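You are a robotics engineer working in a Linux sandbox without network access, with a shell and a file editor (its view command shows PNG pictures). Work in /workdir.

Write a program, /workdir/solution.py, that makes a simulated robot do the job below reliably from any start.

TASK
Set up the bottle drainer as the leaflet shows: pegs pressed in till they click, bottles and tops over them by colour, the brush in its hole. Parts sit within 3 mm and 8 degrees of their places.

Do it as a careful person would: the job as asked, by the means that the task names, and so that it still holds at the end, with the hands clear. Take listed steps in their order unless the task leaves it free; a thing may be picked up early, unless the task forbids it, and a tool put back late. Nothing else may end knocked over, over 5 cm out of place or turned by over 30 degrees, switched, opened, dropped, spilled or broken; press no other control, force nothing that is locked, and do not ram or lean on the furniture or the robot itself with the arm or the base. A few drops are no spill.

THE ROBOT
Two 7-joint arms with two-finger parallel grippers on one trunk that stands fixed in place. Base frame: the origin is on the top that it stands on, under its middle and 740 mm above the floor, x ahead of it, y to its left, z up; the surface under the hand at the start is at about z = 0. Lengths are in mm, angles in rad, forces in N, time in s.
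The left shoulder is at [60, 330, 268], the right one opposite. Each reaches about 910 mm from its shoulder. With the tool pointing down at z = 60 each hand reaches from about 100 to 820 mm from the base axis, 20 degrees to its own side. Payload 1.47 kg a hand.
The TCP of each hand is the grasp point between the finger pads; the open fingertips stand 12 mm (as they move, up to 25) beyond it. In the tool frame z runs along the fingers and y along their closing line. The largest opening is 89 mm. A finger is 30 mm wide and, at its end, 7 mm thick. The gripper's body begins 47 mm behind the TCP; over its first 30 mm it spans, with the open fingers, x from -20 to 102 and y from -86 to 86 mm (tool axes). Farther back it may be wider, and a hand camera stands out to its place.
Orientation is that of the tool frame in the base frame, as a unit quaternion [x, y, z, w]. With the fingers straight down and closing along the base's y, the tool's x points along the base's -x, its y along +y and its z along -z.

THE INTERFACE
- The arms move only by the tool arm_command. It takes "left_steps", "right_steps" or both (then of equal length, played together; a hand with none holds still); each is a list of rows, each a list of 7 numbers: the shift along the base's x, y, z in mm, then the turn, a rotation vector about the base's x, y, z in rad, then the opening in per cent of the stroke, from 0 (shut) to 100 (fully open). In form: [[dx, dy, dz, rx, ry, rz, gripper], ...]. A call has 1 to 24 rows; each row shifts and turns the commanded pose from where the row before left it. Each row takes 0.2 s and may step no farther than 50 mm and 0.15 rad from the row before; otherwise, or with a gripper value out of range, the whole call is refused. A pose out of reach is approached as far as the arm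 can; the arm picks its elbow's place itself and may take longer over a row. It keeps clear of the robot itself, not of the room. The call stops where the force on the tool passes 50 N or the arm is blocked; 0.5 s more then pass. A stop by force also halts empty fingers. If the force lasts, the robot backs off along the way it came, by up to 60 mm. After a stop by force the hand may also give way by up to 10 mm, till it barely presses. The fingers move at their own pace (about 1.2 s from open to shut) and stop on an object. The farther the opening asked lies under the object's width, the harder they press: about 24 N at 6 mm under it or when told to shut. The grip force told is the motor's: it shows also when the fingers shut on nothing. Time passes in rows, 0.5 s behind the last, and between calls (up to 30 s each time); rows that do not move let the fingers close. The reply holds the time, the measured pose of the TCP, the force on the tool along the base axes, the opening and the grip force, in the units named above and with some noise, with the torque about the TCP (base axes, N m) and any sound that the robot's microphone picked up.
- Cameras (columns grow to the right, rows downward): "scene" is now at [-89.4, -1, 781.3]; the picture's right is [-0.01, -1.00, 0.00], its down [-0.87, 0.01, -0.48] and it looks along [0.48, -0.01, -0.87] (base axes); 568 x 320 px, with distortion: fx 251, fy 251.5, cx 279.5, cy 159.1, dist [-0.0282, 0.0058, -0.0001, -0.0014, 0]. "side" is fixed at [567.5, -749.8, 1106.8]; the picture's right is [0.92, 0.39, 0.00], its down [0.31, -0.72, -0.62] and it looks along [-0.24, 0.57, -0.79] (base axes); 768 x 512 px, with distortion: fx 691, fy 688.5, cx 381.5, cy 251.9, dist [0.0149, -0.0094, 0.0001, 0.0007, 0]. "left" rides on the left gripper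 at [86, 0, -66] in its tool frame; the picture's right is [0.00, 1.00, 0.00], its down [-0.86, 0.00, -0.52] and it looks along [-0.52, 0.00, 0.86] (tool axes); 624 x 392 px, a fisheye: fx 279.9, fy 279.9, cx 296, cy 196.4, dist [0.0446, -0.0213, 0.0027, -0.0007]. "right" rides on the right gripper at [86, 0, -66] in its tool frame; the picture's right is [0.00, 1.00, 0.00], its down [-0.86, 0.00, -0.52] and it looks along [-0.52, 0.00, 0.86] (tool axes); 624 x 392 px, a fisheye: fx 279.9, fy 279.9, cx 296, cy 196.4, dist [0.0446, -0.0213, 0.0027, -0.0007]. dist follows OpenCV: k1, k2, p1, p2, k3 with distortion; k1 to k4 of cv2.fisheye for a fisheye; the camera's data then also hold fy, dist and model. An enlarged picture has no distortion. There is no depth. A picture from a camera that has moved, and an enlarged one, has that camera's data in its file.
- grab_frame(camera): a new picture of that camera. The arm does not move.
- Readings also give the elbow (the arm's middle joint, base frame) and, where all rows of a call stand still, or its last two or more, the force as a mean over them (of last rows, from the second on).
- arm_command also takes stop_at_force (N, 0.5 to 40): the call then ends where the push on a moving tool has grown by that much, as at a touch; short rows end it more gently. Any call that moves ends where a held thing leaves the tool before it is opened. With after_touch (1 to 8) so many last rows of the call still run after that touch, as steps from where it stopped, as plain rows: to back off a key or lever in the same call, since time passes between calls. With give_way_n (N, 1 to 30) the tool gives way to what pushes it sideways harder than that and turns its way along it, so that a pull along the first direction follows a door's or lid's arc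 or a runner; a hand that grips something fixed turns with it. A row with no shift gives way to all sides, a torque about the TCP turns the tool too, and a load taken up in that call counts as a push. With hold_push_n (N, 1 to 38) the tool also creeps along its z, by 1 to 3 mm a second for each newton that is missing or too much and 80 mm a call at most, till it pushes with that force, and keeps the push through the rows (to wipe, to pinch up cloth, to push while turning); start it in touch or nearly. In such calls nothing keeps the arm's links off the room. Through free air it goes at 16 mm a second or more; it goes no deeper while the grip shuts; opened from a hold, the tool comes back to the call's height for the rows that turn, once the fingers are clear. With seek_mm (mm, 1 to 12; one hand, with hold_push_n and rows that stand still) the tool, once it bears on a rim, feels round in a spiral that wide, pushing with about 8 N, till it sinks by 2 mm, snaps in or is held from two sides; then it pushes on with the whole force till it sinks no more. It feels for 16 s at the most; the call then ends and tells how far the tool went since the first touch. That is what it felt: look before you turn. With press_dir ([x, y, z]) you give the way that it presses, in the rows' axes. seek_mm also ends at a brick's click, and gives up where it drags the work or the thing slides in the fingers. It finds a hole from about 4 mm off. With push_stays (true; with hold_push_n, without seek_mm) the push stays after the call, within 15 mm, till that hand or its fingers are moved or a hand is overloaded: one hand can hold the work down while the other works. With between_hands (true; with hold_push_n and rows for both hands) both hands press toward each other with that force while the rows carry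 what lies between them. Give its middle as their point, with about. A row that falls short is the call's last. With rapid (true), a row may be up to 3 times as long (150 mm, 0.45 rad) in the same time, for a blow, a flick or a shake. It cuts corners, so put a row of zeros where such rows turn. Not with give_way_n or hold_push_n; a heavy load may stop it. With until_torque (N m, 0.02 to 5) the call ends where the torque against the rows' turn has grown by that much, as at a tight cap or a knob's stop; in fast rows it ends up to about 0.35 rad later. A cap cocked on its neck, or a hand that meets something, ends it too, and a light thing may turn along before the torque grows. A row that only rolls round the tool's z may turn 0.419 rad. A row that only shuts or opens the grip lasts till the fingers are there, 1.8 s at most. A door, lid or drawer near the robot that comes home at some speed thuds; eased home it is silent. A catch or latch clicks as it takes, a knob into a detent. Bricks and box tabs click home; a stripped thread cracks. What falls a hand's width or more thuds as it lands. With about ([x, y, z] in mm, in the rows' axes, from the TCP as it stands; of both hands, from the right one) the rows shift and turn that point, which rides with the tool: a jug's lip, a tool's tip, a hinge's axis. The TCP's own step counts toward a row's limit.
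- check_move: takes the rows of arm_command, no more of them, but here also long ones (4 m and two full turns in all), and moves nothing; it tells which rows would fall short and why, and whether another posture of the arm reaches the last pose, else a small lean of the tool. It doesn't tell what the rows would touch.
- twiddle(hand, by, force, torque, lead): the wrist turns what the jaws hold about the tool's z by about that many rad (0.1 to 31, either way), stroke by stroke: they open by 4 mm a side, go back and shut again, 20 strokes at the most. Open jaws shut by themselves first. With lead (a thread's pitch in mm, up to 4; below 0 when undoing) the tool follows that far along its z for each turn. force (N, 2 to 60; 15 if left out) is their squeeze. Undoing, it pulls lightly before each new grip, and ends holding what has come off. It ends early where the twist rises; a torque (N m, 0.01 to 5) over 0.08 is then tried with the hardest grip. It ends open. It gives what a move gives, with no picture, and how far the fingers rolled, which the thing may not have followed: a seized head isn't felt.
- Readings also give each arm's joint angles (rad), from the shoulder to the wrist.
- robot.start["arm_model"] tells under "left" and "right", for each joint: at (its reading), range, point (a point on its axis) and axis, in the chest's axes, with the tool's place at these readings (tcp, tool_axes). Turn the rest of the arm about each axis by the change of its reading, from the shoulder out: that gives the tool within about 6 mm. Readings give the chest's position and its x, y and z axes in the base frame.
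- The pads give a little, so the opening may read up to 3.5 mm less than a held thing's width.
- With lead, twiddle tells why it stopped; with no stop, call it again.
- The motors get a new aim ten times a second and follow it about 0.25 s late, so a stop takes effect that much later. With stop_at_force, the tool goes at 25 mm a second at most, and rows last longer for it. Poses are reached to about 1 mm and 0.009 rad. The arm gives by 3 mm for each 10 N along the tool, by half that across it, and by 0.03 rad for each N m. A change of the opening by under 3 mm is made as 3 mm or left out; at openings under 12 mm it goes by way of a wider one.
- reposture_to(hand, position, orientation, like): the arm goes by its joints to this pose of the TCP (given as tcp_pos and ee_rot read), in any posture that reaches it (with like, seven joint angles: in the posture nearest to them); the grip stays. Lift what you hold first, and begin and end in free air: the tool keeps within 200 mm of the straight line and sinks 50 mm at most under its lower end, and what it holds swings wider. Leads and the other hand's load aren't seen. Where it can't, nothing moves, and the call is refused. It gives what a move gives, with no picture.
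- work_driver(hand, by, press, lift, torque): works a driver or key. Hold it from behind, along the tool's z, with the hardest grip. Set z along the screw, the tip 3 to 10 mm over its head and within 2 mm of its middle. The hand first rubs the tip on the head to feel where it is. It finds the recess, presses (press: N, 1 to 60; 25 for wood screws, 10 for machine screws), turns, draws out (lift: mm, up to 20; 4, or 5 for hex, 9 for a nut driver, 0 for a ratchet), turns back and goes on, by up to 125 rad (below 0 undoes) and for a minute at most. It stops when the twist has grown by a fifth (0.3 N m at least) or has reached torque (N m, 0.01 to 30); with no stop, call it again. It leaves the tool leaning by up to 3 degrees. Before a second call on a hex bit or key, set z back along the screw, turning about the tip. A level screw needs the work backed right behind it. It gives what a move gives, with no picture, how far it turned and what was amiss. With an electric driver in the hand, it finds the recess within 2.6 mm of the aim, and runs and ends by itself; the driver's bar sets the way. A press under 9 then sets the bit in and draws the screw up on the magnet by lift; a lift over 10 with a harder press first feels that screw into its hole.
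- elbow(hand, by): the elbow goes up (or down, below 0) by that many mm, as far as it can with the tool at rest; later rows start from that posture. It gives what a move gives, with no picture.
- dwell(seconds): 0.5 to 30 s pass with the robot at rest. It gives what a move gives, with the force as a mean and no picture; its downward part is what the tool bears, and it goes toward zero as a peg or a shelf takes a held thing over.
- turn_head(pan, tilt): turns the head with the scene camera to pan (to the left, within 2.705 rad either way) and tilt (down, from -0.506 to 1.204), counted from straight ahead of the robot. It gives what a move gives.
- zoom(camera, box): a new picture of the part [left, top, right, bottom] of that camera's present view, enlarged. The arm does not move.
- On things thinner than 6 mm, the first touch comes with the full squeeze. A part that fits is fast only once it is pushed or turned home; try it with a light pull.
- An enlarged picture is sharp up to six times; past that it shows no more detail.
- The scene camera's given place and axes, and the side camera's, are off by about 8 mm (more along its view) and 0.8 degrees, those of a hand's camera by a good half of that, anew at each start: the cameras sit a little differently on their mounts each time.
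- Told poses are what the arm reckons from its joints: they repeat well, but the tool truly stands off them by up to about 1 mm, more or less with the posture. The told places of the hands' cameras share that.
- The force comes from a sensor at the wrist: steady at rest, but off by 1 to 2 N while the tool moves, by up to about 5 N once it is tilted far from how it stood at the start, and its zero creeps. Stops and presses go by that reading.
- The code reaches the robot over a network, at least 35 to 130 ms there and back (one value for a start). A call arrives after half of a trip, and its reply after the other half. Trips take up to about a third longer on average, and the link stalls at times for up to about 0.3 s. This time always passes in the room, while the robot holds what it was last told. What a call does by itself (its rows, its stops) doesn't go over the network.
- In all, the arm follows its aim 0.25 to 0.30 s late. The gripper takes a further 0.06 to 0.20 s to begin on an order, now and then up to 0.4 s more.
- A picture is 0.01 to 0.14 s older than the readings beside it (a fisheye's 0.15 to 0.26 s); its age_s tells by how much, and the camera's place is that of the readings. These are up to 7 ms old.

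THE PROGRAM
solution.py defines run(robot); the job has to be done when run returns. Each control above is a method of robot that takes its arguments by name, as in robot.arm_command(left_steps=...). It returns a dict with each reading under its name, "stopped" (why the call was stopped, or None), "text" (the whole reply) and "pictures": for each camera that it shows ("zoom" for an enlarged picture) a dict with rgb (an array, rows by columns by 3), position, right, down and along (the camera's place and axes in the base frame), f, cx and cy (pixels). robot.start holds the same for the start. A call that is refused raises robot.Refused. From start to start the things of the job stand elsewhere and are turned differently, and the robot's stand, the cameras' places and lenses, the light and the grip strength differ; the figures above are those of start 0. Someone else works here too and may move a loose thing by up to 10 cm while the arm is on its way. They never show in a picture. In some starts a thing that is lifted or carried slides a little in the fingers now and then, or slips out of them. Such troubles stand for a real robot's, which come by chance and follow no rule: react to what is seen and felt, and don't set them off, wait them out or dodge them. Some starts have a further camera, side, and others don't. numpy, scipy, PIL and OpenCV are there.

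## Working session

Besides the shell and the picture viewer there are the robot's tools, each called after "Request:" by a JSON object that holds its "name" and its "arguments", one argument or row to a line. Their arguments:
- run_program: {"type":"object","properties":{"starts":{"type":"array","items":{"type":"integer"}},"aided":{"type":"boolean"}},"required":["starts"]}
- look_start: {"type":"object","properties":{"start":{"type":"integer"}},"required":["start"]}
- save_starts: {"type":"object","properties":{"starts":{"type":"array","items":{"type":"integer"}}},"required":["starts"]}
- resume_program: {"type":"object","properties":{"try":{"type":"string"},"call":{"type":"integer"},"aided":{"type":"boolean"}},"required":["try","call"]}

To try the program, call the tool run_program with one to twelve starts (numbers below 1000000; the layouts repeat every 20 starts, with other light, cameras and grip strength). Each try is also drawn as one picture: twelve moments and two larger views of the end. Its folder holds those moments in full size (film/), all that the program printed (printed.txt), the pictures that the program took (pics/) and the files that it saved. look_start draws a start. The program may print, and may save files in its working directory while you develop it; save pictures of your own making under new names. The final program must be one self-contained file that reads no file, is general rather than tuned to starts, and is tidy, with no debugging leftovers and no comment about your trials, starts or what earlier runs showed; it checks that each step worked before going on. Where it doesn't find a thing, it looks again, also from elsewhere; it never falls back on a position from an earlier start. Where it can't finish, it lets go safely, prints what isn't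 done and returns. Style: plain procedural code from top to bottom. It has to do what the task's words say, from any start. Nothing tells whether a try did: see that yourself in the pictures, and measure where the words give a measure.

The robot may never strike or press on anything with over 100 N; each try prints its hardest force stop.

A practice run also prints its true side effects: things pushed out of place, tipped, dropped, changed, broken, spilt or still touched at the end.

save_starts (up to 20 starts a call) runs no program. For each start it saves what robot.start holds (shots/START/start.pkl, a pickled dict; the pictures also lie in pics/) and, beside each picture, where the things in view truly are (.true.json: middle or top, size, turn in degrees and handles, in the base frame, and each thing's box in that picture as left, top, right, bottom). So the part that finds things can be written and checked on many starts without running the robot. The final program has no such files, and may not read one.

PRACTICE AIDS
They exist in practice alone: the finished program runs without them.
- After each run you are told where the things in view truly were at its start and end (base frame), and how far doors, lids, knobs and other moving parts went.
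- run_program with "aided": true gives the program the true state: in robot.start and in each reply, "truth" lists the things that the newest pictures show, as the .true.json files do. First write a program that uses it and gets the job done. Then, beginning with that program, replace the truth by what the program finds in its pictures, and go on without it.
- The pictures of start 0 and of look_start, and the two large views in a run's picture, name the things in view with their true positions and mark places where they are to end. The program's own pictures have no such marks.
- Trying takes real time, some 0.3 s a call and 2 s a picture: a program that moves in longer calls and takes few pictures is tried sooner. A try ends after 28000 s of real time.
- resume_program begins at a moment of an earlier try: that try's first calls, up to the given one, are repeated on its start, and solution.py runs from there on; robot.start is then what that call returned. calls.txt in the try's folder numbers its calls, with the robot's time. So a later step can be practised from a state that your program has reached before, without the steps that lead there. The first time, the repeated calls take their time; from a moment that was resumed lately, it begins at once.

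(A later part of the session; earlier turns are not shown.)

```bash
cd /workdir && cat src/a_head.py src/b_camera.py src/c_motion.py
```

```text
"""Set up the bottle drainer: long pegs, short pegs, bottles, tops and the brush, in that order.

Lengths are in mm, angles in rad, forces in N.  Every thing is a dict with its kind, foot and axis.
A part is a solid of revolution: its foot is the middle of the end that belongs downward and its axis
runs from there to the other end.  A plate (base, tray, leaflet) has a level axis, its own x.
"""
import functools
import itertools

import cv2
import numpy as np
from scipy.optimize import least_squares
from scipy.spatial.transform import Rotation

UP = np.array([0.0, 0.0, 1.0])
HANDS = ("left", "right")
SIDE = {"left": 1, "right": -1}
STROKE = 89.0

# Plates in their own axes: the corners of the upper face, and holes as (x, y, z, radius).
# The base's x runs to the brush's end and its y from the FRONT row to the back row.
BASE_TOP, TRAY_FLOOR = 27.0, 4.0
CORNERS = {"base": [(-150, -75, 27), (150, -75, 27), (150, 75, 27), (-150, 75, 27)],
           "tray": [(-100, -140, 12), (100, -140, 12), (100, 140, 12), (-100, 140, 12)],
           "leaflet": [(-210, 0, 0), (210, 0, 0), (210, 137, 270), (-210, 137, 270)]}
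HOLES = {"base": [(x, y, 27, 5.2) for y in (36, -40) for x in (-110, -30, 50)] + [(120, 0, 27, 7.4)],
         "tray": [(x, y, 17, 5.5) for y in (10, -80) for x in (-55, 0, 55)] + [(0, 95, 26, 7.4)],
         "leaflet": []}
CORNERS = {kind: np.array(corners, float) for kind, corners in CORNERS.items()}
HOLES = {kind: np.array(holes, float).reshape(-1, 4) for kind, holes in HOLES.items()}

# The parts' profiles as (height over the foot, radius).
TENON = [(0, 0), (0, 3.8), (1.3, 5), (13.7, 5), (13.7, 6.9)]
PROFILES = {
    "long peg": TENON + [(92, 6.9), (94.7, 6.6), (97, 5), (98.5, 2.7), (99, 0)],
    "short peg": TENON + [(33, 6.9), (35.7, 6.6), (38, 5), (39.5, 2.7), (40, 0)],
    "bottle": [(0, 0), (0, 17.7), (13.6, 17.5), (26.4, 25.4), (100.7, 25.2), (104.4, 24), (106, 20.7), (106, 0)],
    "top": [(0, 0), (0, 21.7), (17, 21.9), (17, 15.5), (21, 15.8), (25, 15), (30.4, 12.5), (34.2, 8.1), (38, 5.7),
            (42, 5.2), (46.3, 5.7), (50, 4.2), (51.2, 0)],
    "brush": [(0, 0), (0, 6.8), (83, 6.8), (96, 4), (97, 15), (150, 15), (150, 0)]}
PROFILES = {kind: np.array(profile, float) for kind, profile in PROFILES.items()}
RING, BRISTLES = 17.5, 95.0                                 # where a top's ring ends and the brush's head begins
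SUNK = {"long peg": 14, "short peg": 14, "brush": 21}       # how much of a standing part its hole hides

# Colours as the logarithms of red over green and green over blue, counted from those of the base's wood.
HUES = [("green", -0.42, 0.0), ("green", -0.26, -0.03), ("pink", 0.12, -0.3), ("pink", 0.0, -0.36),
        ("pink", 0.05, -0.22), ("blue", -0.3, -0.46), ("blue", -0.45, -0.6), ("yellow", 0.05, 0.58),
        ("peg", 0.06, 0.08), ("peg", 0.12, 0.18), ("teat", -0.02, 0.18), ("", -0.21, -0.38), ("", -0.14, -0.24),
        ("", -0.07, -0.13), ("", 0.0, -0.02), ("", -0.85, -0.35), ("", 0.42, 0.2)]

# The leaflet's steps as (kind, colour, hole of the base, height of the part's foot over the table).
ROW_COLOURS = ("pink", "green", "blue")
SLOTS = ([("long peg", "peg", hole, 13.0) for hole in range(3)]
         + [("short peg", "peg", hole, 13.0) for hole in range(3, 6)]
         + [("bottle", colour, hole, BASE_TOP) for hole, colour in enumerate(ROW_COLOURS)]
         + [("top", colour, hole, BASE_TOP) for hole, colour in enumerate(ROW_COLOURS, 3)]
         + [("brush", "yellow", 6, 7.0)])
SEATS = {kind: level for kind, _, _, level in SLOTS}
SORTS = sorted(dict.fromkeys(slot[:2] for slot in SLOTS), key=lambda sort: -PROFILES[sort[0]][-1, 0])   # tall first

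# A hand camera's place and its right, down and along axes (columns), in the tool's frame.
MOUNT_PLACE = np.array([86.4, 0.0, -66.2])
MOUNT_AXES = np.array([[0, -0.856, -0.517], [1, 0, 0], [0, -0.517, 0.856]])

JOB = {}    # the robot, its newest readings and what has been found out about the scene
ARMS = {hand: {} for hand in HANDS}


class Trouble(Exception):
    """A step did not go as planned."""


# ---------------------------------------------------------------- geometry

def norm(v):
    return np.linalg.norm(v, axis=-1)


def unit(v):
    return v / np.maximum(norm(v), 1e-9)[..., None]


def turn(vector):
    return cv2.Rodrigues(np.asarray(vector, float))[0]


def turn_between(start, end):
    return Rotation.from_matrix(end @ start.T).as_rotvec()


def turn_onto(start, end):
    """The smallest turn that brings one unit vector onto another."""
    normal = np.cross(start, end)
    return turn(unit(normal) * np.arctan2(norm(normal), start @ end))


def heading(angle):
    return np.array([np.cos(angle), np.sin(angle), 0.0])


def azimuth(vector):
    return np.arctan2(vector[1], vector[0])


def tool_axes(yaw, tilt=0.0):
    """The tool pointing down with its camera on the side of yaw, and the fingers tipped that way by tilt."""
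    return turn([0, 0, yaw]) @ turn([0, -tilt, 0]) @ np.diag([1.0, -1.0, -1.0])


def box_corners(middle, half):
    return np.asarray(middle, float) + np.array(list(itertools.product((-1, 1), repeat=3))) * half


def level_grid(middle, half, step, z):
    offsets = np.arange(-half, half + step / 2, step)
    x, y = np.meshgrid(middle[0] + offsets, middle[1] + offsets)
    return np.stack([x, y, np.full_like(x, z)], -1)


# ---------------------------------------------------------------- shapes

def plate_axes(plate):
    return np.column_stack([plate["axis"], np.cross(UP, plate["axis"]), UP])


def on_plate(plate, local):
    return plate["foot"] + np.asarray(local, float)[..., :3] @ plate_axes(plate).T


def over_plate(plate, points):
    local = (points - plate["foot"]) @ plate_axes(plate)
    return np.all(abs(local[..., :2]) < CORNERS[plate["kind"]][2, :2], axis=-1)


def floor_height(points):
    """The height of what a thing at these places rests on."""
    height = np.zeros(np.shape(points)[:-1])
    for kind, level in (("tray", TRAY_FLOOR), ("base", BASE_TOP)):
        if kind in JOB:
            height = np.where(over_plate(JOB[kind], points), level, height)
    return height


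def length(kind):
    return PROFILES[kind][-1, 0] if kind in PROFILES else 0.0


def radius_at(kind, height):
    return np.interp(height, *PROFILES[kind].T, left=-1, right=-1)


def middle_of(thing):
    return thing["foot"] + thing["axis"] * length(thing["kind"]) / 2


def stands(part):
    return part["axis"][2] > 0.8


def beads(part, step=6.0):
    """Points along a part's axis, and its radius at each."""
    heights = np.linspace(1.5, length(part["kind"]) - 1.5, int(length(part["kind"]) / step) + 2)
    return part["foot"] + heights[:, None] * part["axis"], radius_at(part["kind"], heights)


def lowest(part):
    centres, radii = beads(part, 2)
    return min(centres[:, 2] - radii * norm(part["axis"][:2])) - 1.5 * abs(part["axis"][2])


def bounds(part, margin):
    """Corners of boxes that hold a part."""
    centres, radii = beads(part, 30)
    return np.vstack([box_corners(centre, radius + margin) for centre, radius in zip(centres, radii)])


def carried(thing, shift, axes):
    """A thing that is given in a frame, told in the axes in which that frame is given."""
    return dict(thing, foot=shift + axes @ thing["foot"], axis=axes @ thing["axis"])


def seen_from(thing, shift, axes):
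    return carried(thing, -axes.T @ shift, axes.T)


def seated(slot):
    """The part of a slot as it is to sit on the base."""
    kind, colour, hole, level = SLOTS[slot]
    return dict(kind=kind, colour=colour, foot=on_plate(JOB["base"], [*HOLES["base"][hole, :2], level]), axis=UP)


def loose_parts(sort):
    return [part for part in JOB["loose"] if (part["kind"], part["colour"]) == sort]


def forget(part):
    JOB["loose"] = [known for known in JOB["loose"] if known is not part]


def parts_about():
    """All parts that are known to be on the table, a tray or the base."""
    return JOB["loose"] + [seated(slot) for slot in JOB["filled"]]


def fingertip(width):
    """How far the fingertips stand beyond the TCP."""
    return 25.2 - 13 * ((width - 18) / 71) ** 2


def gripper_boxes(width):
    """Boxes (low and high corner, in the tool's frame): six for the fingers, then the rest of the hand."""
    tip, inner = fingertip(width), width / 2
    half = np.array([[(-15, inner, tip - 15), (15, inner + 7, tip)],
                     [(-9, inner + 7, tip - 15), (9, inner + 13, tip - 9)],
                     [(-15, inner, tip - 40), (15, inner + 13, tip - 15)],
                     [(-12, inner, -47), (12, inner + 30, tip - 36)],
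                     [(-12, inner, -85), (12, 56 + 0.38 * width, tip - 55)]])
    body = [[(-24, -52, -80), (24, 52, -47)], [(-39, -52, -160), (39, 52, -80)], [(-59, -17, -125), (-33, 17, -78)],
            [(73, -17, -102), (112, 17, -61)], [(37, -17, -132), (92, 17, -85)], [(-44, -44, -330), (44, 44, -160)]]
    return np.concatenate([np.sort(np.stack([half, half * [1, -1, 1]], 1).reshape(-1, 2, 3), axis=1), body])


def gripper_gap(points, width):
    """How far points, given in the tool's frame, lie from the gripper."""
    low, high = gripper_boxes(width).transpose(1, 0, 2)
    return norm(np.maximum(np.maximum(low - points[..., None, :], points[..., None, :] - high), 0)).min(-1)


# ---------------------------------------------------------------- pictures

def project(pic, points):
    local = (np.asarray(points, float) - pic["position"]) @ pic["axes"]
    x, y, z = local[..., 0], local[..., 1], local[..., 2]
    k = pic.get("dist")
    if pic.get("model") == "fisheye":
        radius = np.hypot(x, y) + 1e-9
        t = np.arctan2(radius, z)
        scale = t * (1 + k[0] * t ** 2 + k[1] * t ** 4 + k[2] * t ** 6 + k[3] * t ** 8) / radius
    else:
        scale = 1 / np.maximum(z, 1.0)
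        if k is not None:
            r2 = np.minimum((x * x + y * y) * scale ** 2, 4.0)
            scale = scale * (1 + k[0] * r2 + k[1] * r2 ** 2)
    return np.stack([pic["f"] * x * scale + pic["cx"], pic.get("fy", pic["f"]) * y * scale + pic["cy"]], -1)


def rays(pic, pixels):
    """The lines of sight of an enlarged picture's pixels."""
    flat = (np.asarray(pixels, float) - [pic["cx"], pic["cy"]]) / pic["f"]
    return np.concatenate([flat, np.ones_like(flat[..., :1])], -1) @ pic["axes"].T


def at_height(pic, pixels, z):
    sight = rays(pic, pixels)
    return pic["position"] + sight * ((z - pic["position"][2]) / np.minimum(sight[..., 2:], -1e-3))


def in_view(pic, points, margin=2):
    pixels = project(pic, points)
    size = np.array(pic["rgb"].shape[1::-1])
    return np.all((pixels >= margin) & (pixels < size - 1 - margin), axis=-1)


def sample(pic, image, points):
    """What an image that belongs to a picture shows at a two-dimensional array of places."""
    pixels = project(pic, points).astype(np.float32)
    return cv2.remap(image, pixels[..., 0], pixels[..., 1], cv2.INTER_LINEAR, borderMode=cv2.BORDER_REPLICATE)


def mounted(pic, fix):
    """The picture with its hand camera's place corrected by a shift and a small turn on the mount."""
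    tcp, axes = pic["tool"]
    return dict(pic, position=tcp + axes @ (MOUNT_PLACE + fix[:3]), axes=axes @ turn(fix[3:6]) @ MOUNT_AXES)


def prepared(camera, raw):
    pic = dict(raw, camera=camera, position=np.array(raw["position"], float),
               axes=np.column_stack([raw["right"], raw["down"], raw["along"]]))
    if camera in HANDS:
        pic["tool"] = tool_pose(camera)[0], Rotation.from_matrix(pic["axes"] @ MOUNT_AXES.T).as_matrix()
        pic = mounted(dict(pic, width=opening(camera), held=ARMS[camera]["held"]), ARMS[camera]["fix"])
    return pic


def whole_view(camera):
    """A camera's present geometry; a hand camera's follows from the pose of its tool."""
    if camera in HANDS:
        return mounted(dict(JOB["lenses"][camera], tool=tool_pose(camera)), ARMS[camera]["fix"])
    return JOB["lenses"][camera]


def photo(camera, points, pad=4):
    """An enlarged picture that holds the given points as far as the camera sees them."""
    if camera in HANDS:
        come_to_rest(camera)
    view = whole_view(camera)
    size = np.array(view["rgb"].shape[1::-1])
    pixels = project(view, np.reshape(points, (-1, 3)))
    low = np.clip(pixels.min(0) - pad, 0, size - 50)
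    high = np.clip(pixels.max(0) + pad, low + 40, size)
    reply = order("zoom", camera=camera, box=[int(v) for v in (*low, *high)])
    return prepared(camera, reply["pictures"]["zoom"])


# ---------------------------------------------------------------- the arms

def other(hand):
    return HANDS[hand == "left"]


def tool_pose(hand):
    reading = JOB["reading"]
    return np.array(reading[hand + "_tcp_pos"], float), Rotation.from_quat(reading[hand + "_ee_rot"]).as_matrix()


def joints(hand):
    return np.array(JOB["reading"][hand + "_joint angles"], float)


def opening(hand):
    return float(JOB["reading"][hand + "_width"])


def force(hand):
    return np.array(JOB["reading"][hand + "_force"], float)


def load(hand):
    """The force on a tool beyond what it bore in free air."""
    return force(hand) - ARMS[hand]["zero"]


def forward(hand, q):
    """The tool's pose and each joint's place and axis at the joint angles q."""
    model = ARMS[hand]["model"]
    spin, shift = np.eye(3), JOB["chest"]
    places, axes = [], []
    for point, axis, angle in zip(model["point"], unit(model["axis"]), q - model["at"]):
        places.append(spin @ point + shift)
        axes.append(spin @ axis)
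        step = turn(axis * angle)
        shift = shift + spin @ (point - step @ point)
        spin = spin @ step
    return spin @ model["tcp"] + shift, spin @ model["tool_axes"].T, np.array(places), np.array(axes)


def inverse(hand, tcp, axes, q):
    """Joint angles near q that put the tool at a pose, or None."""
    low, high = ARMS[hand]["model"]["range"].T
    for _ in range(40):
        at, now, places, hinges = forward(hand, q)
        error = np.r_[tcp - at, 200 * turn_between(now, axes)]
        if norm(error) < 0.5:
            return q
        jacobian = np.c_[np.cross(hinges, at - places), 200 * hinges].T
        for _ in range(2):
            step = jacobian.T @ np.linalg.solve(jacobian @ jacobian.T + 50 * np.eye(6), error)
            jacobian = jacobian * ((q + step > low + 0.1) & (q + step < high - 0.1) | (abs(step) > 0.5))
        q = np.clip(q + step * min(1, 0.4 / (abs(step).max() + 1e-9)), low + 0.1, high - 0.1)
    return None


def shoulder(hand):
    return ARMS[hand]["model"]["point"][0] + JOB["chest"]


def bearing(hand, point):
    """The direction in which a point lies from an arm's shoulder."""
    return azimuth(point - shoulder(hand))


def posture(hand, tcp, axes, swing=0.0):
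    """Joint angles for a pose with the elbow up, and swung out of the arm's plane by about swing."""
    q = np.array([-SIDE[hand] * bearing(hand, tcp - 200 * axes[:, 2]) - swing, -0.3, swing, 2.2, 0, 1.2, 0])
    _, now, _, hinges = forward(hand, q)
    q[6] = np.arctan2(np.cross(now[:, 0], axes[:, 0]) @ hinges[6], now[:, 0] @ axes[:, 0])
    return inverse(hand, tcp, axes, q)


def order(tool, **arguments):
    """Use one of the robot's controls."""
    try:
        return getattr(JOB["robot"], tool)(**arguments)
    except JOB["robot"].Refused as refusal:
        raise Trouble(f"{tool} was refused: {refusal}") from None


def take_reply(hand, reply):
    """Keep a reply's readings and sounds, and notice when a held part has left the fingers."""
    JOB["reading"], held = reply, ARMS[hand]["held"]
    JOB["clicked"] |= "snap" in str(reply.get("heard"))
    if held and opening(hand) < held["width"] - 5:
        ARMS[hand]["held"] = None
        JOB["hints"].insert(0, tool_pose(hand)[0])
        raise Trouble(f"the {held['kind']} slipped out of the fingers")


def command(hand, rows, **options):
    """Play rows on one arm; tell whether all were played."""
    for first in range(0, len(rows), 24):
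        chunk = np.array(rows[first:first + 24], float)
        reply = order("arm_command", **{hand + "_steps": chunk.tolist()}, **options)
        ARMS[hand].update(grip=chunk[-1, 6], still=not (chunk[-2:, :6].any() or reply["stopped"]))
        take_reply(hand, reply)
        if reply["stopped"]:
            take_reply(hand, order("dwell", seconds=0.5))
            return False
    return True


def step_by(hand, shift, twist=np.zeros(3)):
    return command(hand, [[*shift, *twist, ARMS[hand]["grip"]]])


def rest_rows(hand, count):
    return [[0] * 6 + [ARMS[hand]["grip"]]] * count


def come_to_rest(hand):
    if not ARMS[hand]["still"]:
        command(hand, rest_rows(hand, 2))


def rows_through(hand, poses, step, spin=0.14):
    """Rows from where the tool is through a list of poses; a pose that is repeated makes a pause."""
    tcp, axes = tool_pose(hand)
    rows = []
    for goal, goal_axes in poses:
        shift, twist = goal - tcp, turn_between(axes, goal_axes)
        count = int(np.ceil(max(norm(shift) / step, norm(twist) / spin, 1e-6)))
        rows += [[*(shift / count), *(twist / count), ARMS[hand]["grip"]]] * count
        tcp, axes = goal, goal_axes
    return rows


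def move(hand, tcp, axes=None, step=25.0, **options):
    """Go straight to a pose; tell whether the tool got near it unhindered."""
    axes = tool_pose(hand)[1] if axes is None else axes
    return command(hand, rows_through(hand, [(tcp, axes)], step), **options) and norm(tool_pose(hand)[0] - tcp) < 15


def set_opening(hand, width):
    grip = float(np.clip(100 * width / STROKE, 0, 100))
    if grip != ARMS[hand]["grip"]:
        command(hand, [[0] * 6 + [grip]])


def verdict(hand, poses):
    """What the robot says about reaching these poses one after the other."""
    rows = np.array(rows_through(hand, poses, np.inf, np.inf), float).tolist()
    return order("check_move", **{hand + "_steps": rows})["text"]


def in_reach(hand, poses):
    return "would fall short" not in verdict(hand, poses)


def reposture(hand, tcp, axes, q):
    ARMS[hand]["still"] = False
    take_reply(hand, order("reposture_to", hand=hand, position=tcp.tolist(), like=q.tolist(),
                           orientation=Rotation.from_matrix(axes).as_quat().tolist()))


def wake(robot):
    start = robot.start
    JOB.clear()
    JOB.update(robot=robot, reading=start, chest=np.array(start["chest position"], float), loose=[], filled=[],
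               hints=[], refuted=[], barred=[], wood={}, clicked=False)
    for hand, arm in ARMS.items():
        arm.clear()
        arm.update(model={key: np.array(value, float) for key, value in start["arm_model"][hand].items()},
                   grip=100.0, still=True, zero=force(hand), fix=np.zeros(6), held=None, parked=False)
    JOB["lenses"] = {camera: prepared(camera, start["pictures"][camera]) for camera in HANDS + ("scene",)}
```

```bash
cd /workdir && cat src/d_fit.py src/e_find.py
```

```text
# ---------------------------------------------------------------- fitting outlines to edges

def tones(pic):
    """Brightness, red over green and green over blue, all as logarithms."""
    if "tones" not in pic:
        smooth = cv2.GaussianBlur(pic["rgb"].astype(np.float32), (0, 0), 1.0)
        pic["tones"] = np.log(smooth + 8) @ np.array([[0.3, 1, 0], [0.5, -1, 1], [0.2, 0, -1]], np.float32)
    return pic["tones"]


def edge_map(pic, blur=0):
    """Edges as vectors at twice the angle of their normal; a clear edge has a length of about one."""
    if ("edges", blur) not in pic:
        image = tones(pic) * np.array([1, 3, 2], np.float32)
        image[..., 1:] = cv2.GaussianBlur(image[..., 1:], (0, 0), 0.8)
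        gx, gy = cv2.Scharr(image, -1, 1, 0) / 32, cv2.Scharr(image, -1, 0, 1) / 32
        field = np.dstack([(gx * gx - gy * gy).sum(2), 2 * (gx * gy).sum(2)])
        field = cv2.GaussianBlur(field, (0, 0), 0.6)
        strength = norm(field)
        floor = 4 * np.median(strength) + 5e-5
        field /= (cv2.dilate(strength, np.ones((7, 7), np.uint8)) + floor)[..., None]
        if blur:
            field = cv2.GaussianBlur(field, (0, 0), blur) * np.hypot(1, blur / 1.2)
        pic["edges", blur] = field.astype(np.float32)
    return pic["edges", blur]


def edge_response(pic, points, across, places, blur=0):
    """How well edges that face along `across` at points are met at each point's row of places."""
    normal = unit(project(pic, points + across) - project(pic, points))
    doubled = np.c_[normal[:, 0] ** 2 - normal[:, 1] ** 2, 2 * normal[:, 0] * normal[:, 1]]
    return np.einsum("ijk,ik->ij", sample(pic, edge_map(pic, blur), places), doubled)


def part_outline(part, eye):
    """Points of a part's silhouette as seen from eye, and the silhouette's direction at each."""
    kind, foot, axis = part["kind"], part["foot"], part["axis"]
    profile = PROFILES[kind]
    rise = (eye - foot) @ axis
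    front = unit(eye - foot - rise * axis + 1e-6)
    side, distance = np.cross(axis, front), (eye - foot) @ front
    run = np.diff(profile, axis=0)
    limits = (run[:, 0] * profile[1:, 1] - run[:, 1] * (profile[1:, 0] - rise)) / (run[:, 0] * distance + 1e-6)
    rows = []
    for start, step, limit, onward in zip(profile, run, limits, [*limits[1:], limits[-1]]):
        count = round(np.hypot(*step) / 2.5)
        if abs(limit) < 1:
            rows += [(*(start + step * (i + 0.5) / count), way * np.arccos(limit), *step, 0)
                     for i in range(count) for way in (-1, 1)]
        low, high = np.sort(np.arccos(np.clip([limit, onward], -1, 1)))
        count = round((high - low) * (start + step)[1] / 2)
        rows += [(*(start + step), way * (low + (high - low) * (i + 0.5) / count), 0, 0, 1)
                 for i in range(count) for way in (-1, 1)]
    height, radius, angle, climb, widen, circle = np.array(rows).T[..., None]
    outward = np.cos(angle) * front + np.sin(angle) * side
    points = foot + height * axis + radius * outward
    ahead = points[:, None] + unit(eye - points)[:, None] * np.geomspace(1.5, 60, 14)[:, None] - foot
    level = ahead @ axis
    keep = np.all(norm(ahead - level[..., None] * axis) > radius_at(kind, level) - 0.4, axis=1)
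    if stands(part) and not part.get("lifted"):
        keep &= height[:, 0] > SUNK.get(kind, -1)
    if kind == "brush":
        keep &= height[:, 0] < BRISTLES
    return points[keep], (climb * axis + widen * outward + circle * np.cross(axis, outward))[keep]


def plate_outline(plate):
    """Points of a plate's edges and holes, and the outline's direction at each."""
    corners, points, directions = CORNERS[plate["kind"]], [], []
    for start, end in zip(corners, np.roll(corners, -1, 0)):
        shares = np.linspace(0.08, 0.92, int(norm(end - start) / 8))
        points += [start + share * (end - start) for share in shares]
        directions += [unit(end - start)] * len(shares)
    for hole, angle in itertools.product(HOLES[plate["kind"]], np.arange(16) * np.pi / 8):
        points.append(hole[:3] + hole[3] * heading(angle))
        directions.append(heading(angle + np.pi / 2))
    return on_plate(plate, points), np.array(directions) @ plate_axes(plate).T


def unhidden(pic, points, thing):
    """Which points of a thing a picture shows past the fingers and the other parts."""
    keep, sight = in_view(pic, points), unit(pic["position"] - points)
    others = parts_about()
    if "tool" in pic:
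        tcp, axes = pic["tool"]
        local, back = (points - tcp) @ axes, sight @ axes
        travel = np.maximum((np.array([-13, 0, 13]) - local[:, :1]) / np.maximum(back[:, :1], 0.01), 0)
        keep &= gripper_gap(local[:, None] + travel[..., None] * back[:, None], pic["width"]).min(1) > 1
        if pic["held"] and not thing.get("lifted"):
            others = others + [carried(pic["held"], tcp, axes)]
    for part in others:
        if part["kind"] == thing["kind"] and norm(middle_of(part) - middle_of(thing)) < 12:
            continue
        centres, radii = beads(part)
        offsets = centres - points[:, None]
        along = np.einsum("ijk,ik->ij", offsets, sight)
        keep &= np.all((along < 0) | (norm(offsets) ** 2 - along ** 2 > (radii + 1) ** 2), axis=1)
    return keep


def visible_outline(pic, thing):
    """The points of an outline that a picture shows, with the unit vectors across the outline."""
    points, directions = part_outline(thing, pic["position"]) if thing["kind"] in PROFILES else plate_outline(thing)
    keep = unhidden(pic, points, thing)
    return points[keep], unit(np.cross(points - pic["position"], directions))[keep]


def moved(thing, twist, pivot):
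    spin = turn(twist[3:])
    return dict(thing, foot=pivot + spin @ (thing["foot"] - pivot) + twist[:3], axis=spin @ thing["axis"])


def settle(pics, thing, freedom, reach=6.0):
    """Fit a thing's outline to the edges in pictures.

    The rows of freedom are the twists that it may make, each as large as is plausible.
    The result's score is the share of its outline that lies on edges, in the worst picture.
    """
    pivot, amounts, fitted = middle_of(thing), np.zeros(len(freedom)), thing
    for spread in np.r_[np.geomspace(reach / 2, 0.4, 7), 0.4, 0.4]:
        matrix, pull, scores = np.eye(len(freedom)), -amounts, []
        for pic in pics:
            points, across = visible_outline(pic, fitted)
            if len(points) < 8:
                scores.append(0.0)
                continue
            pixel = norm(points - pic["position"]).mean() / pic["f"]
            width = max(spread, 0.9 * pixel)
            offsets = np.linspace(-2.5, 2.5, 21 + 2 * int(width / pixel)) * width
            found = edge_response(pic, points, across, points[:, None] + offsets[:, None] * across[:, None])
            weights = np.maximum(found, 0) ** 3 * np.exp(-0.5 * (offsets / width) ** 2)
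            gap = weights @ offsets / (weights.sum(1) + 1e-9)
            trust = weights.max(1) / (weights.max(1) + 0.05) / (4 * width ** 2)
            slope = np.c_[across, np.cross(points - pivot - (amounts @ freedom)[:3], across)] @ freedom.T
            matrix, pull = matrix + slope.T @ (slope * trust[:, None]), pull + slope.T @ (trust * gap) * 1.3
            scores.append(np.clip(found[:, abs(offsets) < 1.6 * width].max(1), 0, 0.7).mean() / 0.7)
        amounts = amounts + np.linalg.solve(matrix, pull)
        fitted = moved(thing, amounts @ freedom, pivot)
    return dict(fitted, score=min(scores))


# ---------------------------------------------------------------- finding things in pictures

PLATE_FREEDOM = np.diag([8, 8, 0, 0, 0, 0.05])


def note_wood(pic, base):
    """Take the base's colour in a picture as that camera's reference."""
    local = level_grid([0, 0], 55, 5, BASE_TOP) * [2.4, 1, 1]
    shown = in_view(pic, on_plate(base, local))
    JOB["wood"][pic["camera"]] = np.median(sample(pic, tones(pic), on_plate(base, local))[shown], axis=0)[1:]


def hue_mask(pic, *names):
    if "hues" not in pic:
        chroma = cv2.GaussianBlur(tones(pic)[..., 1:], (0, 0), 1.0) - JOB["wood"][pic["camera"]]
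        pic["hues"] = np.argmin([cv2.magnitude(chroma[..., 0] - a, chroma[..., 1] - b) for _, a, b in HUES], axis=0)
    return np.array([hue[0] in names for hue in HUES], np.float32)[pic["hues"]]


def colour_share(pic, part):
    """How much of the inside of a part's outline has the part's colours."""
    points, across = visible_outline(pic, part)
    if len(points) < 8:
        return 0.0
    heights = (points - part["foot"]) @ part["axis"]
    core = part["foot"] + np.clip(heights, 3, length(part["kind"]) - 3)[:, None] * part["axis"]
    inward = 4.5 * across * np.sign(((core - points) * across).sum(1, keepdims=True))
    names = ("peg", "teat") if part["colour"] == "peg" else (part["colour"],)
    inside, outside = sample(pic, hue_mask(pic, *names), np.stack([points + inward, points - inward]))
    if part["kind"] != "top":
        return np.mean(inside - 0.6 * outside)
    teat = sample(pic, hue_mask(pic, "teat", "peg"), core[None])[0]
    return min(shares.mean() for shares in (inside[heights < RING], teat[heights > RING]) if len(shares))


def freedom_of(part, height):
    """The ways in which a part that is at rest may be off; height is the doubt about its level."""
    if stands(part):
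        return np.diag([6, 6, height, 0.004, 0.004, 0])
    pitch = 0.15 if part["kind"] in ("top", "brush") or abs(part["axis"][2]) > 0.07 else 0.02
    return np.vstack([np.diag([6, 6, height, 0, 0, 0.3]), np.r_[0, 0, 0, pitch * np.cross(UP, part["axis"])]])


def fit_part(pics, part, doubt):
    """A resting part's pose refined in pictures; its score is zero where its colours or its level are wrong.

    A part that was seen before and whose outline is still there needn't show its colours.
    """
    before, part = part, settle(pics, part, freedom_of(part, doubt))
    same = "score" in before and part["score"] > 0.75 and norm(middle_of(part) - middle_of(before)) < 6
    if part["score"] < 0.45 or not same and np.mean([colour_share(pic, part) for pic in pics]) < 0.35:
        return dict(part, score=0.0)
    floors = floor_height(beads(part)[0])
    levels = *floors, SEATS[part["kind"]] if floors.min() == BASE_TOP else TRAY_FLOOR
    drop = min((lowest(part) - level for level in levels), key=abs)
    if abs(drop) > 6:
        return dict(part, score=0.0)
    sight = unit(middle_of(part) - pics[0]["position"])
    ways = [dict(part, foot=part["foot"] - drop * sight / sight[2])]
    if not stands(part) and part["kind"] not in ("top", "brush"):
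        ways.append(dict(part, foot=2 * middle_of(ways[0]) - ways[0]["foot"], axis=-part["axis"]))
    return max((settle(pics, way, freedom_of(way, 0.2), 4) for way in ways), key=lambda way: way["score"])


def scan(pic, thing, shifts, blur):
    """How well a thing's outline lies on edges when it is shifted by each of the shifts."""
    points, directions = part_outline(thing, pic["position"]) if thing["kind"] in PROFILES else plate_outline(thing)
    if len(points) < 8:
        return np.zeros(len(shifts))
    some = np.linspace(0, len(points) - 1, min(len(points), 48)).astype(int)
    points, across = points[some], unit(np.cross(points - pic["position"], directions))[some]
    return edge_response(pic, points, across, points[:, None] + shifts, blur).mean(0)


def resting_poses(kind, lying, slant=0.0):
    """How a part may rest: its axis, the height of its coloured spot over the floor and over its foot.

    With a slant, one end of the lying part is propped up on something.
    """
    spot = {"top": 12, "brush": 45}.get(kind, 0.6 * length(kind))
    if not lying:
        return [(UP, spot, spot)]
    pitch, level = {"top": (-0.15, 21), "brush": (0.085, 10.6)}.get(kind, (0, PROFILES[kind][:, 1].max()))
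    if slant:
        pitch += slant
        level = -lowest(dict(kind=kind, foot=-spot * unit(heading(0) + pitch * UP), axis=unit(heading(0) + pitch * UP)))
    angles = np.linspace(0, 2 * np.pi, int(0.6 * length(kind)), endpoint=False)
    return [(unit(heading(angle) + pitch * UP), level, spot) for angle in angles]


def guesses(pic, kind, colour, middle, half, lying, slant):
    """The likeliest poses of a part around a place."""
    poses, step, tile = resting_poses(kind, lying, slant), 3 if kind in ("bottle", "top") else 2, 100 if lying else 36
    grid = level_grid(middle, half, step, poses[0][1] + 2)
    grid[..., 2] += 0 if slant else floor_height(grid)
    mask = sample(pic, hue_mask(pic, colour), grid) * in_view(pic, grid)
    size, least = {"bottle": (11, 0.55), "top": (15, 0.25)}.get(kind, (4, 0.5))
    places = grid[cv2.blur(mask, (size, size)) > least]
    blur = round(0.6 * step * pic["f"] / norm(pic["position"] - middle), 1)
    tiles, found = np.unique(places[:, :2] // tile, axis=0, return_inverse=True)[1].ravel(), []
    for index in np.unique(tiles):
        group = places[tiles == index]
        for axis, _, spot in poses:
            part = dict(kind=kind, colour=colour, foot=group.mean(0) - spot * axis, axis=axis)
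            scores = scan(pic, part, group - group.mean(0), blur)
            found += [(scores[i], dict(part, foot=group[i] - spot * axis)) for i in np.argsort(-scores)[:12]]
    best = []
    for score, part in sorted(found, key=lambda pair: -pair[0])[:400]:
        if score > 0.2 and len(best) < 8 and all(
                norm(part["foot"] - seen["foot"]) + norm(middle_of(part) - middle_of(seen)) > 20 for seen in best):
            best.append(part)
    return best


def overlap(part, other):
    """Whether two parts would take up the same room; bottles and tops are hollow and go over pegs."""
    if part["kind"] in ("bottle", "top") and other["colour"] == "peg" and "score" not in other:
        return False
    (centres, radii), (other_centres, other_radii) = beads(part), beads(other)
    return np.any(norm(centres[:, None] - other_centres) < 0.6 * (radii[:, None] + other_radii))


def missing(sort):
    """Whether fewer parts of a sort are known than the leaflet asks for."""
    known = parts_about() + [arm["held"] for arm in ARMS.values() if arm["held"]]
    return sum(slot[:2] == sort for slot in SLOTS) > sum((part["kind"], part["colour"]) == sort for part in known)


def wanted(sort):
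    return missing(sort) or any(part.get("doubtful") for part in loose_parts(sort))


def share_shown(pics, part):
    """How much of a part the pictures can show, in the worst of them."""
    return min(unhidden(pic, beads(part)[0], part).mean() * (len(visible_outline(pic, part)[0]) > 16) for pic in pics)


def credible(pics, part):
    """Whether a match is good enough; more is asked where a part is unlikely to be or has twice proved false."""
    unlikely = stands(part) and part["kind"] in SUNK and floor_height(part["foot"]) == 0
    refuted = sum(norm(middle_of(part) - place) < 30 for place in JOB["refuted"]) > 1
    return part["score"] > (0.85 if unlikely or refuted else 0.6) and share_shown(pics, part) > 0.3


def review_parts(pics, sort):
    """Refit the loose parts of a sort that two pictures should show, and forget those that are gone."""
    for part in loose_parts(sort):
        shown = share_shown(pics, part)
        if shown > 0.5:
            forget(part)
            seen = fit_part(pics, part, 1)
            if seen["score"] > 0.6:
                JOB["loose"].append(dict(seen, doubtful=False))
            elif not part.get("doubtful") and (shown < 0.7 or any(
                    settle([pic], part, np.diag([0.3, 0.3, 0, 0, 0, 0]), 2)["score"] > 0.8 for pic in pics)):
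                JOB["loose"].append(part)


def find_parts(pics, sort, middle, slants):
    """Add the best matches for a sort to the loose parts; a weak match is doubtful till another look confirms it."""
    ways = [(False, 0)] + [(True, slant) for slant in slants]
    fits = [fit_part(pics, guess, 3) for pic, way in itertools.product(pics, ways)
            for guess in guesses(pic, *sort, middle, 190, *way)]
    found = [dict(part, doubtful=part["score"] < 0.8) for part in fits if credible(pics, part)]
    for part in loose_parts(sort):
        if part.get("doubtful"):
            forget(part)
            found.append(part)
    for part in sorted(found, key=lambda part: -part["score"]):
        if missing(sort) and not any(overlap(part, known) for known in parts_about()):
            JOB["loose"].append(part)


def find_plate(pic, kind, middle, half):
    """The best match for the base or the peg tray around a place, by its edges and its open holes."""
    yaws = azimuth(JOB[kind]["axis"]) + np.radians(range(-60, 61, 2)) if kind in JOB else np.radians(range(0, 360, 2))
    step, holes = 2.0, HOLES[kind]
    grid = level_grid(middle, half + 180, step, holes[0, 2])
    shown = cv2.erode(in_view(pic, grid).astype(np.float32), np.ones((9, 9), np.uint8))
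    flat = {"rgb": cv2.resize(sample(pic, pic["rgb"], level_grid(middle, half + 180, step / 2, holes[0, 2])),
                              grid.shape[:2], interpolation=cv2.INTER_AREA)}
    dark = np.clip(4 * (cv2.GaussianBlur(tones(flat)[..., 0], (0, 0), 3) - tones(flat)[..., 0]), -1, 1)
    field = np.dstack([edge_map(flat, 0.8), dark]) * shown[..., None]
    found = []
    for yaw in yaws:
        plate = dict(kind=kind, foot=np.zeros(3), axis=heading(yaw))
        points, directions = (values[:-16 * len(holes)] for values in plate_outline(plate))
        pattern = np.zeros((181, 181, 3), np.float32)
        x, y = np.round(points[:, :2].T / step + 90).astype(int)
        pattern[y, x, :2] = -np.c_[directions[:, 0] ** 2 - directions[:, 1] ** 2, 2 * directions[:, :2].prod(1)]
        x, y = np.round(on_plate(plate, holes)[:, :2].T / step + 90).astype(int)
        pattern[y, x, 2] = 14
        _, score, _, (x, y) = cv2.minMaxLoc(cv2.matchTemplate(field, pattern, cv2.TM_CCORR))
        found.append((score, dict(plate, foot=grid[y + 90, x + 90] * [1, 1, 0])))
    best = [plate for _, plate in sorted(found, key=lambda pair: -pair[0])[:6]]
    return max((settle([pic], plate, PLATE_FREEDOM) for plate in best), key=lambda plate: plate["score"])


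def find_leaflet(pic):
    """The leaflet, which stands ahead of the robot and faces it."""
    shifts = level_grid([0, 0], 420, 4, 0)[:, 55:-55].reshape(-1, 3)
    found = []
    for yaw in np.radians(np.arange(-105, -74, 3)):
        leaflet = dict(kind="leaflet", foot=np.array([520.0, 0, 0]), axis=heading(yaw))
        scores = scan(pic, leaflet, shifts, 1.0)
        found.append(settle([pic], dict(leaflet, foot=leaflet["foot"] + shifts[scores.argmax()]), PLATE_FREEDOM, 10))
    return max(found, key=lambda leaflet: leaflet["score"])
```

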